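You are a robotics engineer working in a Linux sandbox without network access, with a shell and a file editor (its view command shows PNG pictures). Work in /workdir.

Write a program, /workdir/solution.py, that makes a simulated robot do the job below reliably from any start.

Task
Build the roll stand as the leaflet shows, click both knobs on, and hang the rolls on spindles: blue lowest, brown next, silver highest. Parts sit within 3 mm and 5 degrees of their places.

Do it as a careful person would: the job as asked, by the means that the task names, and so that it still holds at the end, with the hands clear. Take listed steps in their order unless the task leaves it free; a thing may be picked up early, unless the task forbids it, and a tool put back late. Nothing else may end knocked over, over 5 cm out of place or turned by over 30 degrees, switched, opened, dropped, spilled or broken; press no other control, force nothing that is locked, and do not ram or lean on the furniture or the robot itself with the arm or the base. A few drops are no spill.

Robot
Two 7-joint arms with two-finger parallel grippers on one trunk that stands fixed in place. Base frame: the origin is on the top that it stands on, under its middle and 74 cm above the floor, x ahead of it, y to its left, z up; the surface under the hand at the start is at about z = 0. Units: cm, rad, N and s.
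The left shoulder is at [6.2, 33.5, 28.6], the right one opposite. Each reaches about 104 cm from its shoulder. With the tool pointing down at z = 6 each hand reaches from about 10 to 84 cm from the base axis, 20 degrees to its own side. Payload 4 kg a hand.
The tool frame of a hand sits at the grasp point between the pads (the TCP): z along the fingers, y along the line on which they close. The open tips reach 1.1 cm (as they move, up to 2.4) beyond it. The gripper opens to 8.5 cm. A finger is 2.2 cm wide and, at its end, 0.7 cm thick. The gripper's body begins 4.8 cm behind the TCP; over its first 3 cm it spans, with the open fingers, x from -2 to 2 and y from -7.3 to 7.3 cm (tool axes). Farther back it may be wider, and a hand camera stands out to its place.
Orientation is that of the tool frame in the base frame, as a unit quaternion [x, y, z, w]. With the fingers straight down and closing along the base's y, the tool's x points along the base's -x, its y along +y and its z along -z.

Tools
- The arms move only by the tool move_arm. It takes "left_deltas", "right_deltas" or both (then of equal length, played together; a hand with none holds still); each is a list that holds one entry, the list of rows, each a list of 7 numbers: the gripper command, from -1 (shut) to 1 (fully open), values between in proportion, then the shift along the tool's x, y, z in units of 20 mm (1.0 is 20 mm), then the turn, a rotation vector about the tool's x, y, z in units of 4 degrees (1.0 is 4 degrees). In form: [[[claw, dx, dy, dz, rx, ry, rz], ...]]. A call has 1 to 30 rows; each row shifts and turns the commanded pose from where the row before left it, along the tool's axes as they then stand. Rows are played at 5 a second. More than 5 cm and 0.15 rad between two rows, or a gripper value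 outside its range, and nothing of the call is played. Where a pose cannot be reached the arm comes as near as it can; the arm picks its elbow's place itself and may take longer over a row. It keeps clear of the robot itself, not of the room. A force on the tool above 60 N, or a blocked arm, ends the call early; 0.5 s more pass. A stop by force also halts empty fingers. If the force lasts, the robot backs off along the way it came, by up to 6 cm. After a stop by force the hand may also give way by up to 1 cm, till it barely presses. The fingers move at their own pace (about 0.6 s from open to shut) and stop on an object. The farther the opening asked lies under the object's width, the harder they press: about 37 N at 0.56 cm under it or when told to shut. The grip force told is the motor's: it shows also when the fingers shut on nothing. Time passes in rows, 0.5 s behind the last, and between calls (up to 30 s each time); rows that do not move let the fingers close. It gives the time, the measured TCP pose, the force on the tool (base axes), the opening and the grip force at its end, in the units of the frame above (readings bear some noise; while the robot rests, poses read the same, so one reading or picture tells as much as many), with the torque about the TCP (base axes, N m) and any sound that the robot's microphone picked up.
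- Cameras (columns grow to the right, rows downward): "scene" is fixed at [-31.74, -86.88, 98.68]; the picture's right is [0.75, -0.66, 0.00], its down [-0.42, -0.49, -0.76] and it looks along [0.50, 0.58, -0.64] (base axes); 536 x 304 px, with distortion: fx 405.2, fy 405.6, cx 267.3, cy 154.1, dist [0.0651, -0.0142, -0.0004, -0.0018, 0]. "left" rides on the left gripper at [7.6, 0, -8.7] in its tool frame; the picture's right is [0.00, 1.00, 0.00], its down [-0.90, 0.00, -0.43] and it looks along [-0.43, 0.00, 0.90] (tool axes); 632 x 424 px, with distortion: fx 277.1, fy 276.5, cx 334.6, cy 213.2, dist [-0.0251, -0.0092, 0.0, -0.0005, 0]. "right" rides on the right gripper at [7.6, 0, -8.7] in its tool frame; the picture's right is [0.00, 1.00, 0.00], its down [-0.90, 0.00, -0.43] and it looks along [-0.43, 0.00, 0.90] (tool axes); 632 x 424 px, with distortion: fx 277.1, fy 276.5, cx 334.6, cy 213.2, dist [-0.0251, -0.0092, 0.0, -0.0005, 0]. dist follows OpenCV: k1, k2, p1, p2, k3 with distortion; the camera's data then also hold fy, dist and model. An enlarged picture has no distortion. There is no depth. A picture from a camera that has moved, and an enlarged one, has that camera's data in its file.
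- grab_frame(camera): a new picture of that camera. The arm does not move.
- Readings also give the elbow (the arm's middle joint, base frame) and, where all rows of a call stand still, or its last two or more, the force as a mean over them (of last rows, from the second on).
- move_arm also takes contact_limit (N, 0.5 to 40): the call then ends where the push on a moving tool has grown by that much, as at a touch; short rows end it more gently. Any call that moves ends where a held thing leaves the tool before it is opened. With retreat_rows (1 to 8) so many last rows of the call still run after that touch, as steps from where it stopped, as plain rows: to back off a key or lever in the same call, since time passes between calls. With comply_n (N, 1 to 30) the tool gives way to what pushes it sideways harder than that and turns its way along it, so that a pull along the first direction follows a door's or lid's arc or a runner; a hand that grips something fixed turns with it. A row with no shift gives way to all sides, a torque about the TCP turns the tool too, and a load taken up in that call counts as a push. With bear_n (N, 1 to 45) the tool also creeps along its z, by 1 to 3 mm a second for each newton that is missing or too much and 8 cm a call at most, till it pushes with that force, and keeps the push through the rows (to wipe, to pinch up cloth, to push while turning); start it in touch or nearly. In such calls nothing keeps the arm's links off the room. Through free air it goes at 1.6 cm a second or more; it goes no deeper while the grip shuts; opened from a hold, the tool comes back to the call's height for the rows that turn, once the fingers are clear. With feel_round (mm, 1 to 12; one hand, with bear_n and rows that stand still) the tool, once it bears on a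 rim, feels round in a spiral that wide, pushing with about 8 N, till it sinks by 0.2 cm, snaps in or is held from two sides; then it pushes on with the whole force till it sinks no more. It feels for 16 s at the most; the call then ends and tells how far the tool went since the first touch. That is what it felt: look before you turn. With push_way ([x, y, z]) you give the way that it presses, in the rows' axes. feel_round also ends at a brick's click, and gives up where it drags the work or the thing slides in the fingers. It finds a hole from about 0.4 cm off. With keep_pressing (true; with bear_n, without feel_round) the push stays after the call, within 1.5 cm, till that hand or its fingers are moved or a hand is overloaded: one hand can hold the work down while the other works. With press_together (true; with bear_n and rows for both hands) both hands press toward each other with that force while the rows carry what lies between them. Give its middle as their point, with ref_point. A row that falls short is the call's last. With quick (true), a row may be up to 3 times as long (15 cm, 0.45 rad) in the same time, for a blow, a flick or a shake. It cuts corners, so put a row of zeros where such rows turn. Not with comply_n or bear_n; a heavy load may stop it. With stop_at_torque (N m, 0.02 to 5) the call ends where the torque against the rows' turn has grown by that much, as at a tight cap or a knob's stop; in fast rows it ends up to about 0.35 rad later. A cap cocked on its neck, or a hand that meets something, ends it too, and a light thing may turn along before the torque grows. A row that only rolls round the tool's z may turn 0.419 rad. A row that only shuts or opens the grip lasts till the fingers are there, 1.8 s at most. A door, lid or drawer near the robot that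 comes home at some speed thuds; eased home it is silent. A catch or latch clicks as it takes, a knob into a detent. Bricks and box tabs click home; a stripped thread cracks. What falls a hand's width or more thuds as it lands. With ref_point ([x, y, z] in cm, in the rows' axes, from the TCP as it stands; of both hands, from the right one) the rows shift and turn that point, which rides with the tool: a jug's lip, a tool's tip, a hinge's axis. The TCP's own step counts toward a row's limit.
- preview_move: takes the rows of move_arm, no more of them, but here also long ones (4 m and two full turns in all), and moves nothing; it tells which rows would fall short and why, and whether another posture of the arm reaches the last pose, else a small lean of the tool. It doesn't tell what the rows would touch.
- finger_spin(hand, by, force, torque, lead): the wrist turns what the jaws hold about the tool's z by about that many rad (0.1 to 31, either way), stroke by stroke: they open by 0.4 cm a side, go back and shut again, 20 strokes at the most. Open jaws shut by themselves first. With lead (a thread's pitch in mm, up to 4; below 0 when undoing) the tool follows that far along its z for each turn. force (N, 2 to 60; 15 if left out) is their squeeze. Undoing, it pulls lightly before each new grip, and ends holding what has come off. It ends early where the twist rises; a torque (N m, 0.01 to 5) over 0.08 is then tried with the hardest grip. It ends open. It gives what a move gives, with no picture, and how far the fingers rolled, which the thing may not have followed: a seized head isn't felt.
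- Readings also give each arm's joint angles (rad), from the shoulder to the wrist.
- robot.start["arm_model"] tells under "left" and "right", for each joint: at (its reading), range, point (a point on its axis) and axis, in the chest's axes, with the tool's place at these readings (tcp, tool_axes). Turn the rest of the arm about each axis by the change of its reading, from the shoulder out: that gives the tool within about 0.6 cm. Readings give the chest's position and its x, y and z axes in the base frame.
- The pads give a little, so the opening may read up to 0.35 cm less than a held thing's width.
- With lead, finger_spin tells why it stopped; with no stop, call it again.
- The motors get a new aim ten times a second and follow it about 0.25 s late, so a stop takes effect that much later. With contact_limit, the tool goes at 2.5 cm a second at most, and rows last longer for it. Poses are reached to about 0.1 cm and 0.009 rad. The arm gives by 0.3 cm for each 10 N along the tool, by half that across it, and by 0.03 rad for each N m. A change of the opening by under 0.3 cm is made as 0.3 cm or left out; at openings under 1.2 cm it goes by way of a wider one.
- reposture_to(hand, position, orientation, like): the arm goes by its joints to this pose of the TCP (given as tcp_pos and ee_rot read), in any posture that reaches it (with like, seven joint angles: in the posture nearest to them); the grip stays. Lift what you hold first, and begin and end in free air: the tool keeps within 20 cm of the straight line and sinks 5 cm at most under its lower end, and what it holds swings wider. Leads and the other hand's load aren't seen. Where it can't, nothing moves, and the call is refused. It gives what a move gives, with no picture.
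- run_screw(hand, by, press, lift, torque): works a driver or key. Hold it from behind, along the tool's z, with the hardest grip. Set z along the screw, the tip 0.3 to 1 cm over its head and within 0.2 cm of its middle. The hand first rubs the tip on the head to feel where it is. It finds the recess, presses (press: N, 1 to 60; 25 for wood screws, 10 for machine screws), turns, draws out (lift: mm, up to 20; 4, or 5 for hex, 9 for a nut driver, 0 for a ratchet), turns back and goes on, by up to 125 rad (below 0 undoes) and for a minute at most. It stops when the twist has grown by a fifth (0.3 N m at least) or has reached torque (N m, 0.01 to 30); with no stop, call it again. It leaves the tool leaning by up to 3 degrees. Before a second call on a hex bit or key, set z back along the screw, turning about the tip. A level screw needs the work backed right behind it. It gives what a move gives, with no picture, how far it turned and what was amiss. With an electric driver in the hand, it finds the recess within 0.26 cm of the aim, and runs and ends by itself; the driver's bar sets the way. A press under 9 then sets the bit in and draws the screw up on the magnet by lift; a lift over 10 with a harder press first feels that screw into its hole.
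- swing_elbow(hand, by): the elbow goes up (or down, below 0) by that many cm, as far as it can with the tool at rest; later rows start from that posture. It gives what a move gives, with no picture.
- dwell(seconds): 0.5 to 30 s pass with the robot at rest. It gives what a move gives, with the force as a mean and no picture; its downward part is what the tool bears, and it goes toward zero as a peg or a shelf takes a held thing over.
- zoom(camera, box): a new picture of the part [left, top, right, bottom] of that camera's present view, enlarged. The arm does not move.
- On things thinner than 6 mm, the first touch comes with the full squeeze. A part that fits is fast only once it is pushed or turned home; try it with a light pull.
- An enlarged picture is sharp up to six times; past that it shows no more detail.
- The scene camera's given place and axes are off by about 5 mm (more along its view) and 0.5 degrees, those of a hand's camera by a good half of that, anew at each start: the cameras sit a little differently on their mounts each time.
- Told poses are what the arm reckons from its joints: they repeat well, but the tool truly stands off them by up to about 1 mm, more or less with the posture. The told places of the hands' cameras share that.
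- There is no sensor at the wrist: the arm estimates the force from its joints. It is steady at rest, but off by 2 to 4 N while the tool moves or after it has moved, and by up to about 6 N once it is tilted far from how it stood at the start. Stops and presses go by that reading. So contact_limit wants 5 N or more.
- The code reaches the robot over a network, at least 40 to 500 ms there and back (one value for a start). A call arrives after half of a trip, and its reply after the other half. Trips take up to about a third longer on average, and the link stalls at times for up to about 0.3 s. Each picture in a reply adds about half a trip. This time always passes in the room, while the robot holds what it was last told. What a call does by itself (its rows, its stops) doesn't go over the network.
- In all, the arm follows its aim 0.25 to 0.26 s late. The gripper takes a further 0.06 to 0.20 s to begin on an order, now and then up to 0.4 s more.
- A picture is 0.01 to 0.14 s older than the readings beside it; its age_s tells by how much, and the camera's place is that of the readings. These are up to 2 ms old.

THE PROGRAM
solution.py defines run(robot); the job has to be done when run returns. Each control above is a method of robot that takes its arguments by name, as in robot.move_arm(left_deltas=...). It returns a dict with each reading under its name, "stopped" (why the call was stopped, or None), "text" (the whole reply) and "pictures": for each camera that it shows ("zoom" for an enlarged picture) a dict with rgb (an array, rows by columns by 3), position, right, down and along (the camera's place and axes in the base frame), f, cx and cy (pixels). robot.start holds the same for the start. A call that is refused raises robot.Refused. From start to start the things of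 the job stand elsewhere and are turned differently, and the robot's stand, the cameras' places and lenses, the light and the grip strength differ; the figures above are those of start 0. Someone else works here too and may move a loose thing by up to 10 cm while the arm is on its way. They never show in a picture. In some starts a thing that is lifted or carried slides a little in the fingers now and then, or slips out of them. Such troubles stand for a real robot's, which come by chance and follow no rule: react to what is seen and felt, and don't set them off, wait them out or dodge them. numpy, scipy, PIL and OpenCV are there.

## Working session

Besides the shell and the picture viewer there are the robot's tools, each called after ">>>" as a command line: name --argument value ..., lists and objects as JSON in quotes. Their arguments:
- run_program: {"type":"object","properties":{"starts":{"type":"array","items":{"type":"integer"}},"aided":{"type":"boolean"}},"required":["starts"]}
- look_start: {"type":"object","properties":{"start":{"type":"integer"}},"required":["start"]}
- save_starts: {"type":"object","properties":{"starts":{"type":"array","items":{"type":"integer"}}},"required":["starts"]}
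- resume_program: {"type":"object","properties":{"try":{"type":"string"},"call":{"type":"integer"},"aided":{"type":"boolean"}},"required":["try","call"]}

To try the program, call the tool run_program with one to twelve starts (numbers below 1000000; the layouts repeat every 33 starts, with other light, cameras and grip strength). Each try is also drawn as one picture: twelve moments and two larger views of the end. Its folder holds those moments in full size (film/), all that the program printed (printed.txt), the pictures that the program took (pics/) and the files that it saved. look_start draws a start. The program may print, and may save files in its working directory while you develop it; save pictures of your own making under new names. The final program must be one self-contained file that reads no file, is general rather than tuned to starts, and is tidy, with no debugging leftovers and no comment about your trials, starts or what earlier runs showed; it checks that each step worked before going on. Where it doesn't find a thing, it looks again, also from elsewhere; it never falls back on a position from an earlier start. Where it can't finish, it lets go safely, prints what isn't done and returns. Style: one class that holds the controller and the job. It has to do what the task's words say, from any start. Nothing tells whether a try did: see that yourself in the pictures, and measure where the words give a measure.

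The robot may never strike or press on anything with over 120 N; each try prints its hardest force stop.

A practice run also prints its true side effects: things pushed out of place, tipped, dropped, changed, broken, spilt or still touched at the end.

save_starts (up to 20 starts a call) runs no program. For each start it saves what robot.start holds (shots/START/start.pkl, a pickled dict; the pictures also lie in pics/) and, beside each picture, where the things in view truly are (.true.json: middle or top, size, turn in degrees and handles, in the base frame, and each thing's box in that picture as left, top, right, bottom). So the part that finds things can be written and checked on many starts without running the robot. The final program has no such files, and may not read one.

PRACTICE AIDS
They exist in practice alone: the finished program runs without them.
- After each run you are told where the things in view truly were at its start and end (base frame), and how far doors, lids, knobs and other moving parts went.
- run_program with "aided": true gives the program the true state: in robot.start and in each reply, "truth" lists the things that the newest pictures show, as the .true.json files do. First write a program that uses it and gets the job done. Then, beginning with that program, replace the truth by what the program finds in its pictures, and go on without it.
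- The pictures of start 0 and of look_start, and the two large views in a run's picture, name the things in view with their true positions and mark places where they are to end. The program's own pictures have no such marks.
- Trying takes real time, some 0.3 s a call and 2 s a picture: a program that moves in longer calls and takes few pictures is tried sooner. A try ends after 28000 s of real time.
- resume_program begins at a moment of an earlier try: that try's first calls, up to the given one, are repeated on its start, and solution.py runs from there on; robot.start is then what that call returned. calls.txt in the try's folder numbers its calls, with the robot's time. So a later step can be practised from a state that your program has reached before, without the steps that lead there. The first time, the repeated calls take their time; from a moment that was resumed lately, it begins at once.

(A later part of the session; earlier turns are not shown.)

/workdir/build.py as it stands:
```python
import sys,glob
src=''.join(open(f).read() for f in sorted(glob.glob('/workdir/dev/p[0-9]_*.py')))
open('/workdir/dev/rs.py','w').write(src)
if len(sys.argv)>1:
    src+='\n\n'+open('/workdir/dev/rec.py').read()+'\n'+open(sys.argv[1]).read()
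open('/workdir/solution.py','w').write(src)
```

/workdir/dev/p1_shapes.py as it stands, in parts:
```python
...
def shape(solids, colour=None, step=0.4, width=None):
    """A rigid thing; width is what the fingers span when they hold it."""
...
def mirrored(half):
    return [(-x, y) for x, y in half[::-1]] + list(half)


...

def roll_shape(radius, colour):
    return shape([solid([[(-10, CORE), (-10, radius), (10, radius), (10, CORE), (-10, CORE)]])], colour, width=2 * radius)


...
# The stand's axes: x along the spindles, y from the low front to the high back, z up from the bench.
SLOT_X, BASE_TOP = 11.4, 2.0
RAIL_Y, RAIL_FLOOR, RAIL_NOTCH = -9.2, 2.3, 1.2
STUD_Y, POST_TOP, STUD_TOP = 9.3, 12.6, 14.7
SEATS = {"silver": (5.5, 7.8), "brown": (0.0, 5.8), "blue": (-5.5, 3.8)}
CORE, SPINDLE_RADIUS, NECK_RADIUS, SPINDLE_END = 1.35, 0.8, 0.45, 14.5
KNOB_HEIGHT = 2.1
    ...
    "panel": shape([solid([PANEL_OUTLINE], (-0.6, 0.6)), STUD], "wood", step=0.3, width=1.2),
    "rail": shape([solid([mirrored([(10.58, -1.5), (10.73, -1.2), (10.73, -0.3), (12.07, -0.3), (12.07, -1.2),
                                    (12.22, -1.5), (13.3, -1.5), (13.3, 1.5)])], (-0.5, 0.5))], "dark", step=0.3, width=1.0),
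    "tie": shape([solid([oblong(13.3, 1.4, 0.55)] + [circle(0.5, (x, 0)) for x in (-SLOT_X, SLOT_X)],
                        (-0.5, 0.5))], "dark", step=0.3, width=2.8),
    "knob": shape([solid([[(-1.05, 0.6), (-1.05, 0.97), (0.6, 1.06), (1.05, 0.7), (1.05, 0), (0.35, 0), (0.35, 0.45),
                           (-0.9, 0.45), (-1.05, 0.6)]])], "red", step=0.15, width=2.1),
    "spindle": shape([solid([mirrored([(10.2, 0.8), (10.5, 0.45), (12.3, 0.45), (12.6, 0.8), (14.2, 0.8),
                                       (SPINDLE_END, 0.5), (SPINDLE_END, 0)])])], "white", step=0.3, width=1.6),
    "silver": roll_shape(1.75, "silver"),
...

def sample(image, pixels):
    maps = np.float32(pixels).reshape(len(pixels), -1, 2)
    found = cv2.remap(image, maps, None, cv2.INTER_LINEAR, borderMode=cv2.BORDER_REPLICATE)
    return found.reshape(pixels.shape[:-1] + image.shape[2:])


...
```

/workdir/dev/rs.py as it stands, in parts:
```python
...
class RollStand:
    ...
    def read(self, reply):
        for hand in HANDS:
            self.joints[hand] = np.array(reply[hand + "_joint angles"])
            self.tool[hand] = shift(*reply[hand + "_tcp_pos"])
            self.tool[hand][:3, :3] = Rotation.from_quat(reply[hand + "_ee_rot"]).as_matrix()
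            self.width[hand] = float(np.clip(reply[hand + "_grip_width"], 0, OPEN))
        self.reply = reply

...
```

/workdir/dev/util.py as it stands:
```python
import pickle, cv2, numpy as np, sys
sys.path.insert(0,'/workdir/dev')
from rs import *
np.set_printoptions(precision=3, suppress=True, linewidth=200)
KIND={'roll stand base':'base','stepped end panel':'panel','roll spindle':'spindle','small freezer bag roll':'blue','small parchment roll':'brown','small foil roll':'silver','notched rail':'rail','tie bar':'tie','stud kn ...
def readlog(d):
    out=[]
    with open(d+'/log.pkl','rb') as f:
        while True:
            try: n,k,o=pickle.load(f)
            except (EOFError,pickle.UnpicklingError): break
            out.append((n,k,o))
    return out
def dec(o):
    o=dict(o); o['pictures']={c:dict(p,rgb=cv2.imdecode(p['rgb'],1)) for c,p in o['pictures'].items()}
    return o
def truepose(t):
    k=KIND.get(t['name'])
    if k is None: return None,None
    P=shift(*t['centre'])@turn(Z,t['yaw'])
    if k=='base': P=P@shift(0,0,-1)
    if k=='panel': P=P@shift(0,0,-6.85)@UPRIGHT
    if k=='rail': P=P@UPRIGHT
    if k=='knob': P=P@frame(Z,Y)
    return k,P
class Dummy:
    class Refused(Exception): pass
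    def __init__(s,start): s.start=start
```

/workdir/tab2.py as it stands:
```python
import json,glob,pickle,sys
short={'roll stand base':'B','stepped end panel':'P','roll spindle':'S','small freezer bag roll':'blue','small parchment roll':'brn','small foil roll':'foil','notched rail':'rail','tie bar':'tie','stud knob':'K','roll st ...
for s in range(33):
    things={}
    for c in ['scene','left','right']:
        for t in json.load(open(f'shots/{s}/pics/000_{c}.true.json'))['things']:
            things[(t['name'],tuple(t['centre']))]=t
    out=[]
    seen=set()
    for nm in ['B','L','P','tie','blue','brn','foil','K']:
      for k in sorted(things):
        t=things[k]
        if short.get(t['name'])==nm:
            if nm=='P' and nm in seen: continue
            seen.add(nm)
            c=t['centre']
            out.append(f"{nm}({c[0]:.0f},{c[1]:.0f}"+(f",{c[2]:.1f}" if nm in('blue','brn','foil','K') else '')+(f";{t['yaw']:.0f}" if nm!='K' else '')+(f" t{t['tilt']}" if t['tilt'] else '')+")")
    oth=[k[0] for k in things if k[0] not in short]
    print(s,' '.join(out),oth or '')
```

View /workdir/start0/pics/000_scene.png

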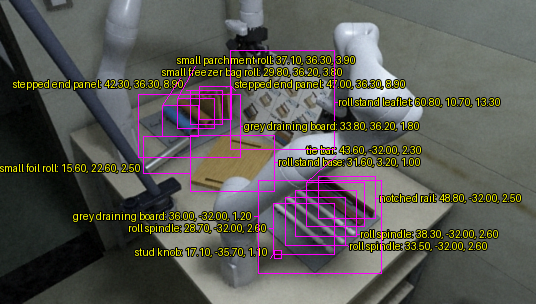

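```bash
cd /workdir && ls runs runs/011_start38 runs/011_start38/film | head -80; cat runs/011_start38/printed.txt; cat dev/t_dim.py; cat dev/t_fit.py; cat dev/t_hyp.py
```

```text
runs:
002_start1
004_start4
005_start5
006_start5
007_start5
008_start17
009_start33
009_start37
009_start50
010_start45
010_start47
010_start48
010_start60
011_start38
011_start66

runs/011_start38:
calls.txt
film
film.png
log.pkl
pics
printed.txt
solution.py

runs/011_start38/film:
00_0s.png
01_12s.png
02_34s.png
03_54s.png
04_65s.png
05_76s.png
06_96s.png
07_109s.png
08_121s.png
09_136s.png
10_165s.png
11_182s.png
base 0.55 [36.3 13.9 -0. ]
tie 0.51 [ 43.5 -22.    2. ]
rail 0.63 [ 48.7 -21.8   2.4]
spindle 1 0.47 [ 33.4 -21.9   2.4]
spindle 2 0.47 [ 38.2 -21.9   2.3]
spindle 3 0.47 [ 28.5 -21.9   2.4]
blue 0.56 [31.8 45.2  3.5]
brown 0.7 [39.1 45.2  3.7]
panel 1 0.49 [44.4 45.2  1.6]
panel 2 0.47 [49.2 45.2  1.6]
left tray 0.26 [35.8 45.2 -0.4]
right tray 0.46 [ 35.9 -21.9  -0.1]
knob 1 0.55 [ 15.  -19.7   1.3]
knob 2 0.52 [15.2 -6.6  0.7]
silver 0.39 [16.5 50.6  1.3]
survey 33.9 64 [array([ 0.12, -0.14, -0.03, -0.2 , -0.21,  0.09]), array([ 0.07, -0.25, -0.09, -0.4 ,  0.06,  0.17])]
panel 1 left 1.04 0.0
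pick panel 1 left [ 0.12  0.05  0.1  -0.07 -0.17 -0.28] 0.4 79
 in hand panel 1 [ 0.06 -0.06 -0.07 -0.07 -0.19  0.14] 0.56 34 []
 in hand panel 1 [-0.18  0.13  0.04 -0.05  0.05 -0.02] 0.48 34 [array([-0.14, -0.07,  0.01,  0.14, -0.12, -0.08])]
 in hand panel 1 [ 0.01 -0.02 -0.03  0.01 -0.11 -0.02] 0.48 34 [array([ 0.01,  0.02, -0.01,  0.08, -0.08, -0.03])]
 cam [-0.    0.13  0.05 -0.13 -0.04 -0.02] [ 0.    0.01  0.   -0.    0.01 -0.02]
 lower 1.06 stopped in row 5 (left hand): the force on the tool changed by as much as was asked; the commanded pose now lies on the row's line, as far along as the tool got [-0.3, 0.7, 0.7] [-0.15, 0.01, 0.17] 43
 feel [-0.06 -0.23 -0.14 -0.88  0.17  0.32] t: 81.1
left_tcp_pos: [33.02, 2.86, 10.9]
left_ee_rot: [0.999, -0.053, 0.001, 0.006]
left_force: [0.7, 1.0, -0.5]
left_mean force: [-0.3, 1.06, 6.22]
left_ft_torque: [-0.35, 0.05, 0.12]
left_grip_width: 1.19
left_grasp_force: 33.9
left_joint angles: [0.75, 0.494, -0.112, 1.944, 0.072, 0.696, -0.798]
panel 2 left 1.23 0.1
pick panel 2 left [ 0.13  0.06  0.16 -0.44 -0.07 -0.27] 0.43 78
 in hand panel 2 [-0.06 -0.09 -0.04 -0.01  0.09  0.15] 0.55 32 []
 in hand panel 2 [-0.03  0.15 -0.02 -0.02 -0.52  0.09] 0.45 32 [array([ 0.05,  0.  , -0.1 , -0.14,  0.  , -0.11])]
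 in hand panel 2 [-0.01  0.01  0.01  0.03  0.02 -0.01] 0.47 33 [array([-0.01,  0.03,  0.01, -0.04,  0.01,  0.12])]
 cam [-0.02  0.13  0.1  -0.21  0.03 -0.04] [ 0.    0.    0.    0.01 -0.01 -0.  ]
 lower 0.19 stopped in row 8 (left hand): the force on the tool changed by as much as was asked; the commanded pose now lies on the row's line, as far along as the tool got [-1.1, 1.4, 1.9] [-0.31, 0.11, -0.03] 72
rail right 0.43 0.0
pick rail right [ 0.09 -0.06 -0.02  0.23 -0.2  -0.1 ] 0.66 56
 in hand rail [-0.12  0.02 -0.02 -0.    0.33 -0.08] 0.65 20 []
 in hand rail [-0.01  0.01  0.11 -0.   -0.33  0.14] 0.41 20 [array([ 0.04, -0.03,  0.16, -0.16,  0.11, -0.08])]
 in hand rail [ 0.01 -0.03  0.11  0.    0.52  0.03] 0.44 21 [array([ 0.  ,  0.  ,  0.05, -0.08,  0.09, -0.04])]
 cam [-0.05  0.07 -0.03 -0.06 -0.01 -0.06] [-0.   -0.03  0.03 -0.02 -0.03 -0.01]
 lower -0.21 None [-1.6, -0.1, 1.6] [0.24, -0.46, 0.02] 100
tie right 1.14 0.1
pick tie right [ 0.09 -0.09  0.12  0.15 -0.19 -0.11] 0.69 67
 in hand tie [ 0.    0.02  0.13 -0.01  0.1  -0.08] 0.61 32 []
 in hand tie [-0.    0.03  0.06 -0.01 -0.41 -0.01] 0.35 32 [array([-0.03, -0.03, -0.17,  0.15,  0.08,  0.21])]
 in hand tie [ 0.05 -0.03 -0.01  0.01 -0.25  0.02] 0.34 31 [array([-0.  ,  0.02,  0.01,  0.08, -0.02,  0.02])]
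 cam [-0.04  0.1  -0.01 -0.01 -0.01 -0.09] [-0.01 -0.02  0.02 -0.03  0.01 -0.01]
 lower -0.07 None [-0.4, 0.4, 4.1] [-0.02, -0.15, 0.11] 129
329 312
from t_fit import *
from ortho import load
import collections
j=RollStand(Dummy(dec(readlog('/workdir/runs/009_start33')[0][2])))
def jv(f,white=None):
    p=load('/workdir/runs/'+f+'.png'); j.white={'left':np.array(white or [0.2,-0.15,5])}
    v=j.new_view('left',p); v.screen[:]=1000; return v
def segs(p,views,piece=0):
    ring=p.shape.solids[piece].rings[0]; acc=collections.defaultdict(list); lathe=not p.shape.solids[piece].span
    if lathe: ring=ring[:len(ring)//2]
    for v in views:
        e=outline(p,v,[]); pl,w=steps_across(v,e,p.shape.colour,12); k=np.argmax(w*np.exp(-.5*(pl/(.12*norm(e.gain))[:,None])**2),1); i=np.arange(len(k)); pl,w=pl[i,k],w[i,k]
        loc=moved(inverse(p.pose),e.points); loc=np.c_[loc[:,0],norm(loc[:,1:])] if lathe else loc[:,:2]
        for q,g,a,ww,r in zip(loc,norm(e.gain),pl,w,e.rim):
            if ww<.3 or not r or abs(a/g)>.25: continue
            A,B=ring,np.roll(ring,-1,0); t=np.clip(np.sum((q-A)*(B-A),1)/np.maximum(np.sum((B-A)**2,1),1e-9),0,1); s=np.argmin(norm(A+t[:,None]*(B-A)-q))
            acc[(tuple(ring[s].round(2).tolist()),tuple(B[s].round(2).tolist())) if .01<t[s]<.99 else (tuple(q.round(2).tolist()),)].append(a/g)
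    print(' | '.join(f"{'-'.join(map(str,k)).replace(' ','')} {np.median(a):+.2f}" for k,a in sorted(acc.items()) if len(a)>1))
def go(kind,views,pose,spread,show=True):
    p=j.new_part(kind,pose)
    for k in (1,.3):
        b=j.body([p],np.array(spread)*k,axes=p.pose.copy()); j.snap(b,views[:1],60)
    b=j.body([p],spread,axes=p.pose.copy()); j.fit([b],views,blurs=(.2,.1,.05,.03)); print(kind,p.pose[:3,3],j.match(p,views)); return p
if __name__=='__main__':
    vs=[jv(f'007_start5/pics/0{k}_zoom') for k in (18,19,20,21,22)]
    v=vs[0]; d=21*v.focal[0]/328
    o=moved(v.pose,np.r_[(np.array([319,107])-v.centre)/v.focal*d,d+.6])
    p=go('panel',vs,frame(-v.pose[:3,0],v.pose[:3,1],o),(.5,.5,1,3,3,2)); segs(p,vs)
    ims=[draw(j,vs[k],[p],1,False) for k in (1,3)]
    vs=[jv(f'006_start5/pics/0{k}_zoom') for k in (27,28)]
    p=go('spindle',vs,shift(33.5,-22,2.6)@turn(Z,90),(.3,.3,.3,.1,.3,.3)); segs(p,vs); ims+=[draw(j,vs[1],[p],1,False)]
    for f,c in (('006_start5/pics/036_zoom',(15.1,-19.8)),):
        vs=[jv(f),jv('006_start5/pics/032_zoom')]; p=go('knob',vs,shift(*c,1.05)@ON_END,(.3,.3,.3,.1,.1,.1)); segs(p,vs); ims+=[draw(j,vs[0],[p],1,False)]
    vs=[jv(f'006_start5/pics/0{k}_zoom') for k in (16,17,21)]
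    p=go('rail',vs,shift(48.8,-22,2.5)@turn(Z,90)@UPRIGHT,(.3,.3,.3,.1,.3,.3)); segs(p,vs); ims+=[draw(j,vs[0],[p],1,False)]
    vs=[jv(f'006_start5/pics/0{k}_zoom') for k in (22,26)]
    p=go('tie',vs,shift(43.6,-22,2.3)@turn(Z,90),(.3,.3,.3,.1,.3,.3)); ims+=[draw(j,vs[1],[p],1,False)]
    tile(ims,3)
from util import *
import time
def replay(d):
    L=readlog(d); j=RollStand(Dummy(dec(L[0][2]))); views=[]; truth={}
    for n,k,o in L:
        if isinstance(o,dict):
            if 'left_joint angles' in o: j.read(o)
            if n in('grab_frame','zoom'):
                o=dec(o); v=j.new_view(k['camera'],o['pictures'][k['camera'] if n=='grab_frame' else 'zoom']); views.append(v)
            for t in o.get('truth',[]): truth[(t['name'],tuple(t['centre']))]=t
    return j,views,list(truth.values())
def draw(j,v,parts,sc=2,mask=True):
    im=np.uint8(np.clip(255*(v.image/255)**.8,0,255))[...,::-1].copy()
    if mask:
        m=cv2.resize(np.uint8(v.screen<900),None,fx=4,fy=4,interpolation=cv2.INTER_NEAREST)[2:2+im.shape[0],2:2+im.shape[1]]>0
        im[m]=im[m]*.75+np.array([60,0,0])
    im=cv2.resize(im,None,fx=sc,fy=sc,interpolation=cv2.INTER_CUBIC)
    for p in parts:
        e=outline(p,v,j.parts.values())
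        for (u,w),r in zip((e.pixels+.5)*sc-.5,e.rim): cv2.circle(im,(int(u*16),int(w*16)),14,(0,255,0) if r else (255,0,255),-1,cv2.LINE_AA,4)
    return im
def tile(ims,cols,out='/workdir/pics/m.png'):
    h=max(i.shape[0] for i in ims);w=max(i.shape[1] for i in ims)
    M=np.zeros(((len(ims)+cols-1)//cols*h,cols*w,3),np.uint8)
    for k,i in enumerate(ims): M[k//cols*h:k//cols*h+i.shape[0],k%cols*w:k%cols*w+i.shape[1]]=i
    cv2.imwrite(out,M)
if __name__=='__main__':
  for d in ('009_start33','009_start37','009_start50'):
    t=time.time(); j,views,truth=replay('/workdir/runs/'+d); print(d,'load',time.time()-t,j.white)
    for i,tr in enumerate(truth):
        k,P=truepose(tr)
        if k: j.parts[k if k=='base' else k+str(i)]=j.new_part(k,P); 
    base=j.parts['base']; P0=base.pose.copy()
    print([round(float(j.bench_tint(v)[2]),2) for v in views])
    t=time.time()
    b=j.body([base],(1,1,.02,.05,.05,3)); j.snap(b,views[3:6])
    b=j.body([base],(1,1,.02,.05,.05,3)); j.fit([b],views,loose=views,mounts=True,blurs=(.4,.2,.1,.04))
    print('base',gap(P0,base.pose),'t',time.time()-t,{h:gap(np.eye(4),j.mount[h]) for h in HANDS})
    print(np.array([j.match(base,[v])[0] for v in views]))
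    print(np.array([gap(v.told@j.mount[v.hand],v.pose) for v in views]).std(0))
    for n,p in j.parts.items():
        if n!='base':
            P0=p.pose.copy(); t=time.time(); b=j.body([p],(.3,.3,.3,1,1,2)); j.snap(b,views); j.fit([b],views); print(n,b.went,np.array(j.match(p,views)),round(time.time()-t,2))
    if d=='009_start33': tile([draw(j,views[k],j.parts.values(),1.5) for k in (0,1,4,10)],2)
from t_lens import *
NOM=shift(*CAMERA)@turn(Y,-CAMERA_PITCH)@turn(Z,90)
def replay2(d,n=99):
    L=readlog(d); j=RollStand(Dummy(dec(L[0][2]))); views=[]; truth={}
    for nm,k,o in L:
        if isinstance(o,dict):
            if 'left_joint angles' in o: j.read(o)
            if nm in('grab_frame',):
                o=dec(o); v=j.new_view(k['camera'],o['pictures'][k['camera']]); v.tool=j.tool[v.hand].copy(); v.q=j.joints[v.hand].copy(); v.truth=o.get('truth'); v.width=j.width[v.hand]; views.append(v)
                if len(views)>=n: break
            for t in o.get('truth',[]): truth[(t['name'],tuple(t['centre']))]=t
    return j,views,list(truth.values())
if __name__=='__main__':
  for d in sys.argv[1:]:
    for hyp in 'told','tool','fk':
        j,views,truth=replay2('/workdir/runs/'+d,8 if d[:3]=='011' else 99)
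        for i,tr in enumerate(truth):
            k,P=truepose(tr)
            if k and k not in('silver','knob','blue','brown'): j.parts[k+str(i)]=j.new_part(k,P)
        for v in views:
            if hyp=='tool': v.told=v.pose=v.tool@NOM
            if hyp=='fk': v.told=v.pose=j.forward(v.hand,v.q)[0]@NOM
        g,L,b=bundle(j,views,0,(.15,.15))
        print(d,hyp,'view sd',g.std(0).round(3),'base',b[0].went.round(2))
```

```bash
cd /workdir && python3 tab2.py; ls shots/0 shots/0/pics; cat shots/0/pics/*scene.true.json | head -c 2500
```

```text
0 B(32,3;-151) L(61,11;-91) P(42,36;-90) tie(44,-32;-90) blue(30,36,3.8;-90) brn(37,36,3.9;-90) foil(16,23,2.5;-171 t4) K(17,-36,1.1) 
1 B(27,19;-92) L(63,23;-91) P(41,52;-99) tie(44,-13;-90) blue(28,54,3.8;-99) brn(36,53,3.9;-99) foil(13,51,2.3;111 t6) K(12,-11,1.1) K(21,-6,2.1) 
2 B(30,14;62) L(63,10;-90) P(43,49;-92) tie(44,-22;-90) blue(31,49,3.8;-92) brn(38,49,3.9;-92) foil(14,47,2.4;-171 t4) K(9,-6,1.1) K(23,-18,2.1) 
3 B(32,-3;83) L(58,-4;-91) P(37,35;-87) tie(39,-37;-90) blue(25,34,3.8;-87) brn(32,34,3.9;-87) foil(11,22,2.5;-175 t4) K(4,-45,1.1) 
4 B(34,-12;91) L(62,-10;-90) P(38,21;-98) tie(42,-43;-91) blue(31,7,3.0;174) brn(33,22,3.9;-98) foil(8,18,2.4;151 t4) K(12,-27,1.1) K(13,-39,1.1) 
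5 B(37,14;-96) L(62,12;-90) P(44,45;-90) tie(44,-22;-90) blue(32,45,3.8;-90) brn(39,45,3.9;-90) foil(17,50,1.7;-89) K(15,-20,1.1) K(16,-7,1.1) 
6 B(29,22;-6) L(63,21;-90) P(44,57;-90) tie(44,-12;-90) blue(32,48,3.7;-88 t6) brn(39,57,3.9;-90) foil(15,47,1.7;101) K(7,-17,1.1) K(15,-14,1.1) 
7 B(25,-4;-91) L(57,-7;-90) P(38,32;-86) tie(38,-35;-91) blue(25,31,3.8;-86) brn(32,32,3.9;-86) foil(8,19,2.3;-28 t4) K(18,-41,2.1) 
8 B(30,-1;-88) L(58,1;-89) P(39,32;-88) tie(39,-37;-90) blue(26,32,3.8;-88) brn(34,32,3.9;-88) foil(11,21,2.4;-12 t4) 
9 B(32,-10;173) L(63,-6;-90) P(38,23;-86) tie(44,-42;-90) blue(26,22,3.8;-86) brn(33,23,3.9;-86) foil(10,21,2.4;18 t4) K(14,-38,1.1) K(25,-28,2.1) 
10 B(34,11;-96) L(62,12;-90) P(42,44;-98) tie(42,-25;-93) blue(30,46,3.8;-98) brn(37,45,3.9;-98) foil(14,49,2.4;16 t4) K(15,-11,1.1) K(22,-28,2.1) 
11 B(33,11;-1) L(63,9;-90) P(41,48;-93) tie(44,-22;-90) blue(29,49,3.8;-93) brn(36,49,3.9;-93) foil(17,37,2.7;-71) K(8,-16,1.1) K(10,-8,1.1) 
12 B(29,11;98) L(63,12;-89) P(40,52;-71) tie(44,-22;-90) blue(28,48,3.8;-71) brn(35,50,3.9;-71) foil(7,48,1.8;-72 t84) K(5,-20,1.1) K(11,-9,1.1) 
13 B(34,6;178) L(62,6;-90) P(41,39;-94) tie(44,-27;-89) blue(29,40,3.8;-94) brn(36,39,3.9;-94) foil(22,40,3.5;-94) K(17,-12,1.1) K(22,-35,2.1) 
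14 B(37,20;-6) L(62,22;-90) P(41,53;-99) tie(44,-12;-90) blue(29,55,3.8;-99) brn(36,54,3.9;-99) foil(12,54,2.3;-63 t5) K(19,-18,1.0 t90) K(23,-11,2.1) 
15 B(38,10;-92) L(62,13;-91) P(40,42;-89) tie(43,-26;-91) blue(16,55,3.0;16 t121) brn(35,42,3.9;-89) foil(20,29,3.0;83 t6) K(14,-16,1.1) K(21,-23,2.1) 
16 B(31,21;-12) L(62,22;-90) P(38,57;-88) tie(43,-11;-92) blue(25,56,3.8;-88) brn(32,56,3.9;-88) foil(11,50,2.4;60 t6) K(10,-14,1.1) K(24,-1,2.1) 
17 B(36,22;-89) L(62,22;-90) P(44,55;-90) tie(44,-11;-89) blue(32,55,3.8;-90) brn(39,55,3.9;-90) foil(14,50,1.7;115) K(10,2,1.1) K(17,1,1.1 t180) 
18 B(35,7;-84) L(62,6;-90) P(44,40;-90) tie(44,-28;-91) blue(32,49,3.6;-93 t6) brn(39,40,3.9;-90) foil(16,27,1.7;96) K(13,-28,1.1) K(18,-21,1.1) 
19 B(37,2;-78) L(63,5;-89) P(44,35;-90) tie(44,-32;-90) blue(32,35,3.8;-90) brn(39,35,3.9;-90) foil(19,42,1.7;-90) K(17,-21,1.1) K(22,-36,2.1) 
20 B(29,12;-161) L(63,5;-89) P(44,45;-90) tie(44,-22;-90) blue(32,45,3.8;-90) brn(39,45,3.9;-90) foil(16,38,1.7;-93) K(19,-7,1.1) 
21 B(33,21;24) L(62,22;-90) P(44,55;-87) tie(44,-12;-90) blue(31,54,3.8;-87) brn(38,54,3.9;-87) foil(14,51,1.7;-83) K(12,-11,1.1) K(24,-2,2.1) 
22 B(28,20;-15) L(62,22;-90) P(42,53;-87) tie(44,-12;-90) blue(30,52,3.8;-87) brn(37,53,3.9;-87) foil(17,54,2.6;152 t5) K(17,3,1.1) K(18,-7,1.1) 
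23 B(27,-2;-4) L(63,-3;-90) P(41,36;-80) tie(44,-32;-90) blue(29,33,3.8;-80) brn(36,35,3.9;-80) foil(17,12,1.7;10 t120) K(18,-20,1.1) K(21,-27,2.1) 
24 B(36,-6;4) L(62,2;-90) P(42,35;-85) tie(43,-36;-89) blue(30,34,3.8;-85) brn(37,35,3.9;-85) foil(15,21,2.4;4 t4) K(16,-34,1.1) K(22,-22,2.1) 
25 B(30,-11;168) L(62,-8;-90) P(42,28;-87) tie(44,-42;-90) blue(30,27,3.8;-87) brn(37,28,3.9;-87) foil(16,16,2.5;152 t5) K(16,-36,1.1) K(22,-41,2.1) 
26 B(28,23;-178) L(62,22;-90) P(41,60;-82) tie(44,-12;-90) blue(29,59,3.8;-82) brn(36,60,3.9;-82) foil(12,48,2.3;-130 t4) K(12,1,1.1) K(19,3,1.0 t90) 
27 B(33,-8;-2) L(62,-8;-90) P(44,25;-90) tie(43,-43;-91) blue(32,25,3.8;-90) brn(39,25,3.9;-90) K(15,-32,1.1) K(17,-40,1.1) 
28 B(30,23;-102) L(63,22;-89) P(44,55;-90) tie(43,-10;-87) blue(32,55,3.8;-90) brn(39,55,3.9;-90) foil(14,52,1.7;-98) K(6,-11,1.1) K(22,5,1.0 t90) 
29 B(30,13;84) L(61,17;-89) P(42,45;-92) tie(44,-22;-90) blue(29,46,3.8;-92) brn(37,46,3.9;-92) foil(22,46,3.5;-92) K(9,-23,1.1) K(15,-11,1.1) 
30 B(34,10;-18) L(62,14;-90) P(39,46;-95) tie(43,-25;-89) blue(26,46,3.8;-95) brn(33,46,3.9;-95) foil(8,44,2.3;9 t3) K(5,-23,1.1) K(22,-10,2.1) 
31 B(30,10;3) L(63,11;-91) P(43,44;-83) tie(44,-22;-90) blue(30,42,3.8;-83) brn(38,43,3.9;-83) foil(15,44,2.4;171 t4) K(11,-16,1.1) K(17,-10,1.1) 
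32 B(35,-11;-175) L(62,-8;-90) P(40,28;-77) tie(44,-44;-89) blue(28,25,3.8;-77) brn(35,27,3.9;-77) foil(15,17,2.4;-119 t6) K(17,-35,1.1) K(22,-47,2.1) 
shots/0:
pics
start.pkl

shots/0/pics:
000_left.json
000_left.png
000_left.true.json
000_right.json
000_right.png
000_right.true.json
000_scene.json
000_scene.png
000_scene.true.json
{"time_s": 0.0, "things": [{"name": "roll stand base", "centre": [31.6, 3.2, 1.0], "size": [27.0, 22.0, 2.0], "yaw": -151.0, "tilt": 0, "foot_top_z": [0.0, 2.0], "box": [190, 135, 274, 191]}, {"name": "stepped end panel", "centre": [42.3, 36.3, 8.9], "size": [21.0, 1.2, 15.7], "yaw": -90.0, "tilt": 0, "foot_top_z": [1.0, 16.7], "box": [190, 90, 222, 124]}, {"name": "stepped end panel", "centre": [47.0, 36.3, 8.9], "size": [21.0, 1.2, 15.7], "yaw": -90.0, "tilt": 0, "foot_top_z": [1.0, 16.7], "box": [199, 86, 231, 119]}, {"name": "roll spindle", "centre": [28.7, -32.0, 2.6], "size": [29.0, 1.6, 1.6], "yaw": -90.0, "tilt": 10, "foot_top_z": [1.7, 3.5], "box": [273, 203, 334, 254]}, {"name": "small freezer bag roll", "centre": [29.8, 36.2, 3.8], "size": [20.0, 4.1, 4.1], "yaw": -90.0, "tilt": 0, "foot_top_z": [1.8, 5.9], "box": [162, 105, 198, 136]}, {"name": "roll spindle", "centre": [33.5, -32.0, 2.6], "size": [29.0, 1.6, 1.6], "yaw": -90.0, "tilt": 10, "foot_top_z": [1.7, 3.5], "box": [285, 197, 345, 245]}, {"name": "small parchment roll", "centre": [37.1, 36.3, 3.9], "size": [20.0, 4.3, 4.3], "yaw": -90.0, "tilt": 0, "foot_top_z": [1.8, 6.1], "box": [177, 98, 214, 128]}, {"name": "roll spindle", "centre": [38.3, -32.0, 2.6], "size": [29.0, 1.6, 1.6], "yaw": -90.0, "tilt": 10, "foot_top_z": [1.7, 3.5], "box": [295, 190, 356, 236]}, {"name": "small foil roll", "centre": [15.6, 22.6, 2.5], "size": [20.0, 3.5, 3.5], "yaw": -171.0, "tilt": 4, "foot_top_z":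 [0.0, 5.0], "box": [143, 136, 190, 173]}, {"name": "notched rail", "centre": [48.8, -32.0, 2.5], "size": [26.6, 1.0, 3.0], "yaw": -90.0, "tilt": 0, "foot_top_z": [1.0, 4.0], "box": [318, 176, 375, 218]}, {"name": "tie bar", "centre": [43.6, -32.0, 2.3], "size": [26.6, 2.8, 1.0], "yaw": -90.0, "tilt": 0, "foot_top_z": [1.8, 2.8], "box": [306, 182, 364, 226]}, {"name": "stud knob", "centre": [17.1, -35.7, 1.1], "size": [2.1, 2.1, 2.1], "yaw": 169.0, "tilt": 0, "foot_top_z": [0.0, 2.1], "box": [274, 250, 281, 258]}, {"name": "grey draining board", "centre": [36.0, -32.0, 1.2], "size": [30.0, 30.0, 2.4], "yaw": -90.0, "tilt": 0, "foot_top_z": [0.0, 2.4], "box": [258, 180, 381, 273]}, {"name": "roll stand leaflet", "centre": [60.8, 10.7, 13.3], "size": [42.0, 19.3, 26.5], "yaw": -91.0, "tilt": 0, "foot_top_z": [0.0, 26.5], "box": [230, 50, 334, 149]}, {"name": "grey draining board", "centre": [33.8, 36.2, 1.8], "size": [30.0, 30.0, 3.5], "yaw": -90.0, "tilt": 0, "foot_top_z": [0.0, 3.5], "box": [138, 94, 240, 157
```

View /workdir/runs/011_start38/film.png

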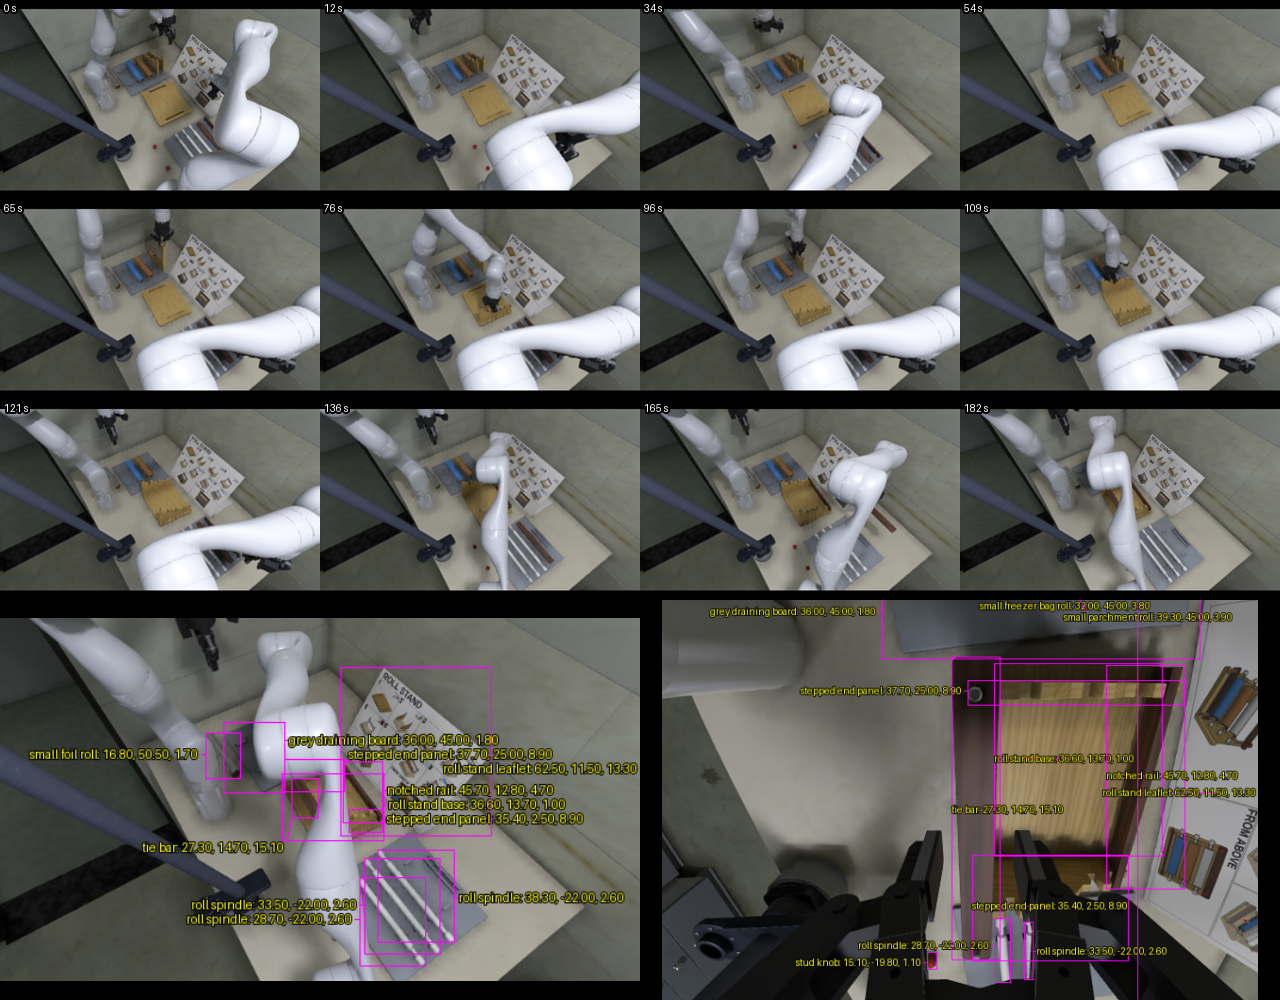

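```bash
cd /workdir && ls runs/005_start5/pics runs/006_start5/pics | grep png | tr '\n' ' '; ls pics; sed -i 's/for f,c in ((.006_start5\/pics\/036_zoom.,(15.1,-19.8)),):/for f,c in (("006_start5\/pics\/036_zoom",(15.5,-6.9)),):/' dev/t_dim.py; cd dev; python3 t_dim.py
```

```text
000_left.png 000_right.png 000_scene.png 003_right.png 004_zoom.png 005_right.png 006_zoom.png 007_right.png 008_zoom.png 009_right.png 010_zoom.png 011_right.png 012_zoom.png 014_right.png 015_zoom.png 016_right.png 017_zoom.png 018_right.png 019_zoom.png 021_right.png 022_zoom.png 026_right.png 027_zoom.png 000_left.png 000_right.png 000_scene.png 004_left.png 005_zoom.png 006_zoom.png 007_zoom.png 008_zoom.png 010_left.png 011_zoom.png 012_zoom.png 015_right.png 016_zoom.png 017_zoom.png 020_right.png 021_zoom.png 022_zoom.png 025_right.png 026_zoom.png 027_zoom.png 028_zoom.png 031_right.png 032_zoom.png 035_right.png 036_zoom.png m.png
m0.png
m1.png
m2.png
t10.png
t12.png
t16.png
t8.png
panel [33.111 12.291 18.44 ] (np.float64(0.572214959464527), np.float64(257.09999999999997))
(-10.5,0.0)-(-6.0,0.0) +0.04 | (-10.5,3.5)-(-10.5,0.0) +0.01 | (-9.91,3.5) -0.05 | (-9.91,3.5)-(-10.5,3.5) -0.05 | (-9.79,2.3) +0.01 | (-9.79,2.3)-(-9.79,3.2) -0.01 | (-9.79,3.2)-(-9.91,3.5) -0.03 | (-8.61,2.3)-(-9.79,2.3) -0.05 | (-8.61,3.2)-(-8.61,2.3) +0.03 | (-8.49,3.5)-(-8.61,3.2) +0.00 | (-8.0,3.5)-(-8.49,3.5) -0.05 | (-7.3,5.8)-(-8.0,3.5) -0.01 | (-6.4,5.8)-(-7.3,5.8) -0.04 | (-6.05,3.8)-(-6.05,5.1) -0.00 | (-6.05,5.1)-(-6.4,5.8) -0.01 | (-6.0,-0.8)-(-5.8,-1.0) +0.00 | (-6.0,0.0)-(-6.0,-0.8) +0.02 | (-5.8,-1.0)-(5.8,-1.0) -0.02 | (-4.95,3.8)-(-6.05,3.8) -0.03 | (-4.95,5.1)-(-4.95,3.8) +0.05 | (-4.6,5.8)-(-4.95,5.1) +0.02 | (-3.7,5.8)-(-4.6,5.8) -0.04 | (-1.8,7.8)-(-3.7,5.8) -0.02 | (-0.9,7.8)-(-1.8,7.8) -0.03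 | (-0.55,5.8)-(-0.55,7.1) +0.01 | (-0.55,7.1)-(-0.9,7.8) +0.00 | (0.55,5.8)-(-0.55,5.8) -0.02 | (0.55,7.1)-(0.55,5.8) +0.06 | (3.7,9.8)-(1.8,7.8) +0.02 | (4.6,9.8)-(3.7,9.8) -0.01 | (4.95,7.8)-(4.95,9.1) +0.02 | (4.95,9.1)-(4.6,9.8) +0.03 | (5.8,-1.0)-(6.0,-0.8) -0.03 | (6.0,-0.8)-(6.0,0.0) -0.01 | (6.0,0.0)-(10.5,0.0) +0.01 | (6.05,7.8)-(4.95,7.8) -0.01 | (6.05,9.1)-(6.05,7.8) +0.01 | (8.3,9.8)-(6.4,9.8) +0.00 | (8.3,12.6) -0.06 | (8.3,12.6)-(8.3,9.8) -0.01 | (10.5,0.0)-(10.5,12.6) -0.00 | (10.5,12.6)-(8.3,12.6) -0.09
spindle [ 33.839 -21.941   2.579] (np.float64(0.42736159583732936), np.float64(37.8))
(-10.2,0.8)-(10.2,0.8) -0.01 | (10.05,0.8) -0.01 | (10.2,0.8)-(10.5,0.45) -0.01 | (10.5,0.45)-(12.3,0.45) -0.07 | (12.3,0.45)-(12.6,0.8) +0.03 | (12.6,0.8)-(14.2,0.8) -0.01 | (14.2,0.8)-(14.5,0.5) +0.03 | (14.5,0.5) +0.03
knob [15.806 -6.772  0.871] (np.float64(0.47442522018096084), np.float64(21.479999999999997))
(-1.05,0.97) -0.08 | (-1.05,0.97)-(0.6,1.06) -0.00 | (0.6,1.06) -0.01
rail [ 49.244 -21.924   2.504] (np.float64(0.3648770009879927), np.float64(76.5))
(-13.3,1.5) -0.00 | (-13.3,1.5)-(-13.3,-1.5) -0.00 | (-10.58,-1.5)-(10.58,-1.5) -0.02 | (10.43,-1.5) -0.03 | (10.58,-1.5)-(10.73,-1.2) -0.06 | (10.73,-1.2)-(10.73,-0.3) -0.06 | (10.73,-0.3)-(12.07,-0.3) -0.03 | (12.22,-1.5)-(13.3,-1.5) -0.03 | (13.15,1.5) -0.03 | (13.3,-1.5)-(13.3,1.5) -0.01 | (13.3,1.5) +0.03 | (13.3,1.5)-(-13.3,1.5) -0.01
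tie [ 43.838 -21.957   2.452] (np.float64(0.44374570249155404), np.float64(51.03000000000001))
```

```bash
cd /workdir && cp -r dev dev_bak1 && python3 - <<'E'
import re
p='dev/p1_shapes.py'; s=open(p).read()
s=s.replace("SLOT_X, BASE_TOP = 11.4, 2.0","SLOT_X, BASE_TOP = 11.3, 2.0")
s=s.replace("RAIL_Y, RAIL_FLOOR, RAIL_NOTCH = -9.2, 2.3, 1.2","RAIL_Y, RAIL_FLOOR, RAIL_NOTCH = -9.2, 2.3, 1.2")
s=s.replace("CORE, SPINDLE_RADIUS, NECK_RADIUS, SPINDLE_END = 1.35, 0.8, 0.45, 14.5","CORE, SPINDLE_RADIUS, NECK_RADIUS, SPINDLE_END, ROLL_END = 1.3, 0.8, 0.4, 14.5, 10.0\nSAG = CORE - SPINDLE_RADIUS")
s=s.replace("[[(-10, CORE), (-10, radius), (10, radius), (10, CORE), (-10, CORE)]])], colour, width=2 * radius)",
 "[profile])], colour, width=2 * radius)").replace("def roll_shape(radius, colour):\n","def roll_shape(radius, colour):\n    profile = [(-ROLL_END, CORE), (-ROLL_END, radius), (ROLL_END, radius), (ROLL_END, CORE), (-ROLL_END, CORE)]\n")
s=s.replace("""mirrored([(10.58, -1.5), (10.73, -1.2), (10.73, -0.3), (12.07, -0.3), (12.07, -1.2),
                                    (12.22, -1.5), (13.3, -1.5), (13.3, 1.5)])""","""mirrored([(10.5, -1.5), (10.65, -1.2), (10.65, -0.3), (11.95, -0.3), (11.95, -1.2),
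                                    (12.1, -1.5), (13.3, -1.5), (13.3, 1.5)])""")
s=s.replace("""[[(-1.05, 0.6), (-1.05, 0.97), (0.6, 1.06), (1.05, 0.7), (1.05, 0), (0.35, 0), (0.35, 0.45),
                           (-0.9, 0.45), (-1.05, 0.6)]]""","""[[(-1.05, 0.6), (-1.05, 0.92), (0.6, 1.04), (1.05, 0.68), (1.05, 0), (0.35, 0), (0.35, 0.45),
                           (-0.9, 0.45), (-1.05, 0.6)]]""")
s=s.replace("""mirrored([(10.2, 0.8), (10.5, 0.45), (12.3, 0.45), (12.6, 0.8), (14.2, 0.8),
                                       (SPINDLE_END, 0.5), (SPINDLE_END, 0)])""","""mirrored([(10.1, 0.8), (10.45, NECK_RADIUS), (12.15, NECK_RADIUS), (12.5, 0.8), (14.25, 0.8),
                                       (SPINDLE_END, 0.55), (SPINDLE_END, 0)])""")
s=s.replace('''def sample(image, pixels):
''','''def sample(image, pixels):
    if not len(pixels):
        return np.zeros(pixels.shape[:-1] + image.shape[2:])
''')
open(p,'w').write(s)
E
python3 build.py; cd dev; python3 t_dim.py | grep -A1 -E "^(spindle|knob|rail)"; grep -n "sound\|heard" -r ../runs/011_start38/calls.txt | head; python3 - <<'E'
from util import *
L=readlog('/workdir/runs/011_start38')
print(L[0][2].keys())
for n,k,o in L:
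    if k.get('feel_round'): print(o.keys()); print(o['text'])
E
```

```text
spindle [ 33.796 -21.866   2.357] (np.float64(0.4542772120867), np.float64(38.52))
(-10.1,0.8)-(10.1,0.8) -0.00 | (9.95,0.8) +0.00 | (10.1,0.8)-(10.45,0.4) +0.01 | (10.45,0.4)-(12.15,0.4) -0.01 | (12.15,0.4)-(12.5,0.8) -0.00 | (12.5,0.8)-(14.25,0.8) +0.01 | (14.25,0.8)-(14.5,0.55) -0.01 | (14.5,0.55) -0.00
knob [15.787 -6.778  0.943] (np.float64(0.5079484111164596), np.float64(21.314999999999998))
(-1.05,0.92) -0.03 | (-1.05,0.92)-(0.6,1.04) -0.00 | (0.6,1.04) +0.00
rail [ 49.234 -21.883   2.51 ] (np.float64(0.3820950567714827), np.float64(76.5))
(-13.3,1.5) +0.00 | (-13.3,1.5)-(-13.3,-1.5) +0.00 | (-10.5,-1.5)-(10.5,-1.5) -0.03 | (10.35,-1.5) -0.02 | (10.5,-1.5)-(10.65,-1.2) -0.02 | (10.65,-1.2)-(10.65,-0.3) -0.01 | (10.65,-0.3)-(11.95,-0.3) -0.02 | (11.95,-1.2)-(12.1,-1.5) -0.05 | (12.1,-1.5)-(13.3,-1.5) -0.03 | (13.15,1.5) -0.03 | (13.3,-1.5)-(13.3,1.5) -0.02 | (13.3,1.5) +0.01 | (13.3,1.5)-(-13.3,1.5) -0.01
dict_keys(['stopped', 'text', 't', 'left_tcp_pos', 'left_ee_rot', 'left_force', 'left_ft_torque', 'left_grip_width', 'left_grasp_force', 'left_joint angles', 'left_elbow', 'right_tcp_pos', 'right_ee_rot', 'right_force', 'right_ft_torque', 'right_grip_width', 'right_grasp_force', 'right_joint angles', 'right_elbow', 'chest position', 'chest axes', 'truth', 'pictures', 'arm_model'])
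dict_keys(['stopped', 'text', 't', 'left_tcp_pos', 'left_ee_rot', 'left_force', 'left_mean force', 'left_ft_torque', 'left_grip_width', 'left_grasp_force', 'left_joint angles', 'left_elbow', 'right_tcp_pos', 'right_ee_rot', 'right_force', 'right_mean force', 'right_ft_torque', 'right_grip_width', 'right_grasp_force', 'right_joint angles', 'right_elbow', "left joints allow a turn about the tool's z of", 'the left tool went since the first touch', 'chest position', 'chest axes', 'stopped in row 3 (left hand)', 'truth', 'pictures'])
t: 81.1
left_tcp_pos: [33.02, 2.86, 10.9]
left_ee_rot: [0.999, -0.053, 0.001, 0.006]
left_force: [0.7, 1.0, -0.5]
left_mean force: [-0.3, 1.06, 6.22]
left_ft_torque: [-0.35, 0.05, 0.12]
left_grip_width: 1.19
left_grasp_force: 33.9
left_joint angles: [0.75, 0.494, -0.112, 1.944, 0.072, 0.696, -0.798]
left_elbow: [20.88, 19.9, 65.7]
right_tcp_pos: [34.03, -40.03, 35.98]
right_ee_rot: [0.966, 0.258, -0.001, -0.002]
right_force: [-1.4, 0.8, 0.4]
right_mean force: [-1.37, 0.82, 0.43]
right_ft_torque: [0.02, -0.25, -0.08]
right_grip_width: 8.51
right_grasp_force: 0.1
right_joint angles: [0.396, -0.084, 0.597, 1.756, 0.045, 1.457, 0.716]
right_elbow: [3.29, -34.81, 70.5]
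left joints allow a turn about the tool's z of: [4.887, -3.491]
the left tool went since the first touch: [-0.04, 0.25, -0.95]
chest position: [-0.01, -0.0, 28.59]
chest axes: [[1.0, 0.0, 0.0], [0.0, 1.0, 0.0], [0.0, 0.0, 1.0]]
stopped in row 3 (left hand): it sank and bears again, or is held from two sides; the commanded pose is now the measured one
```

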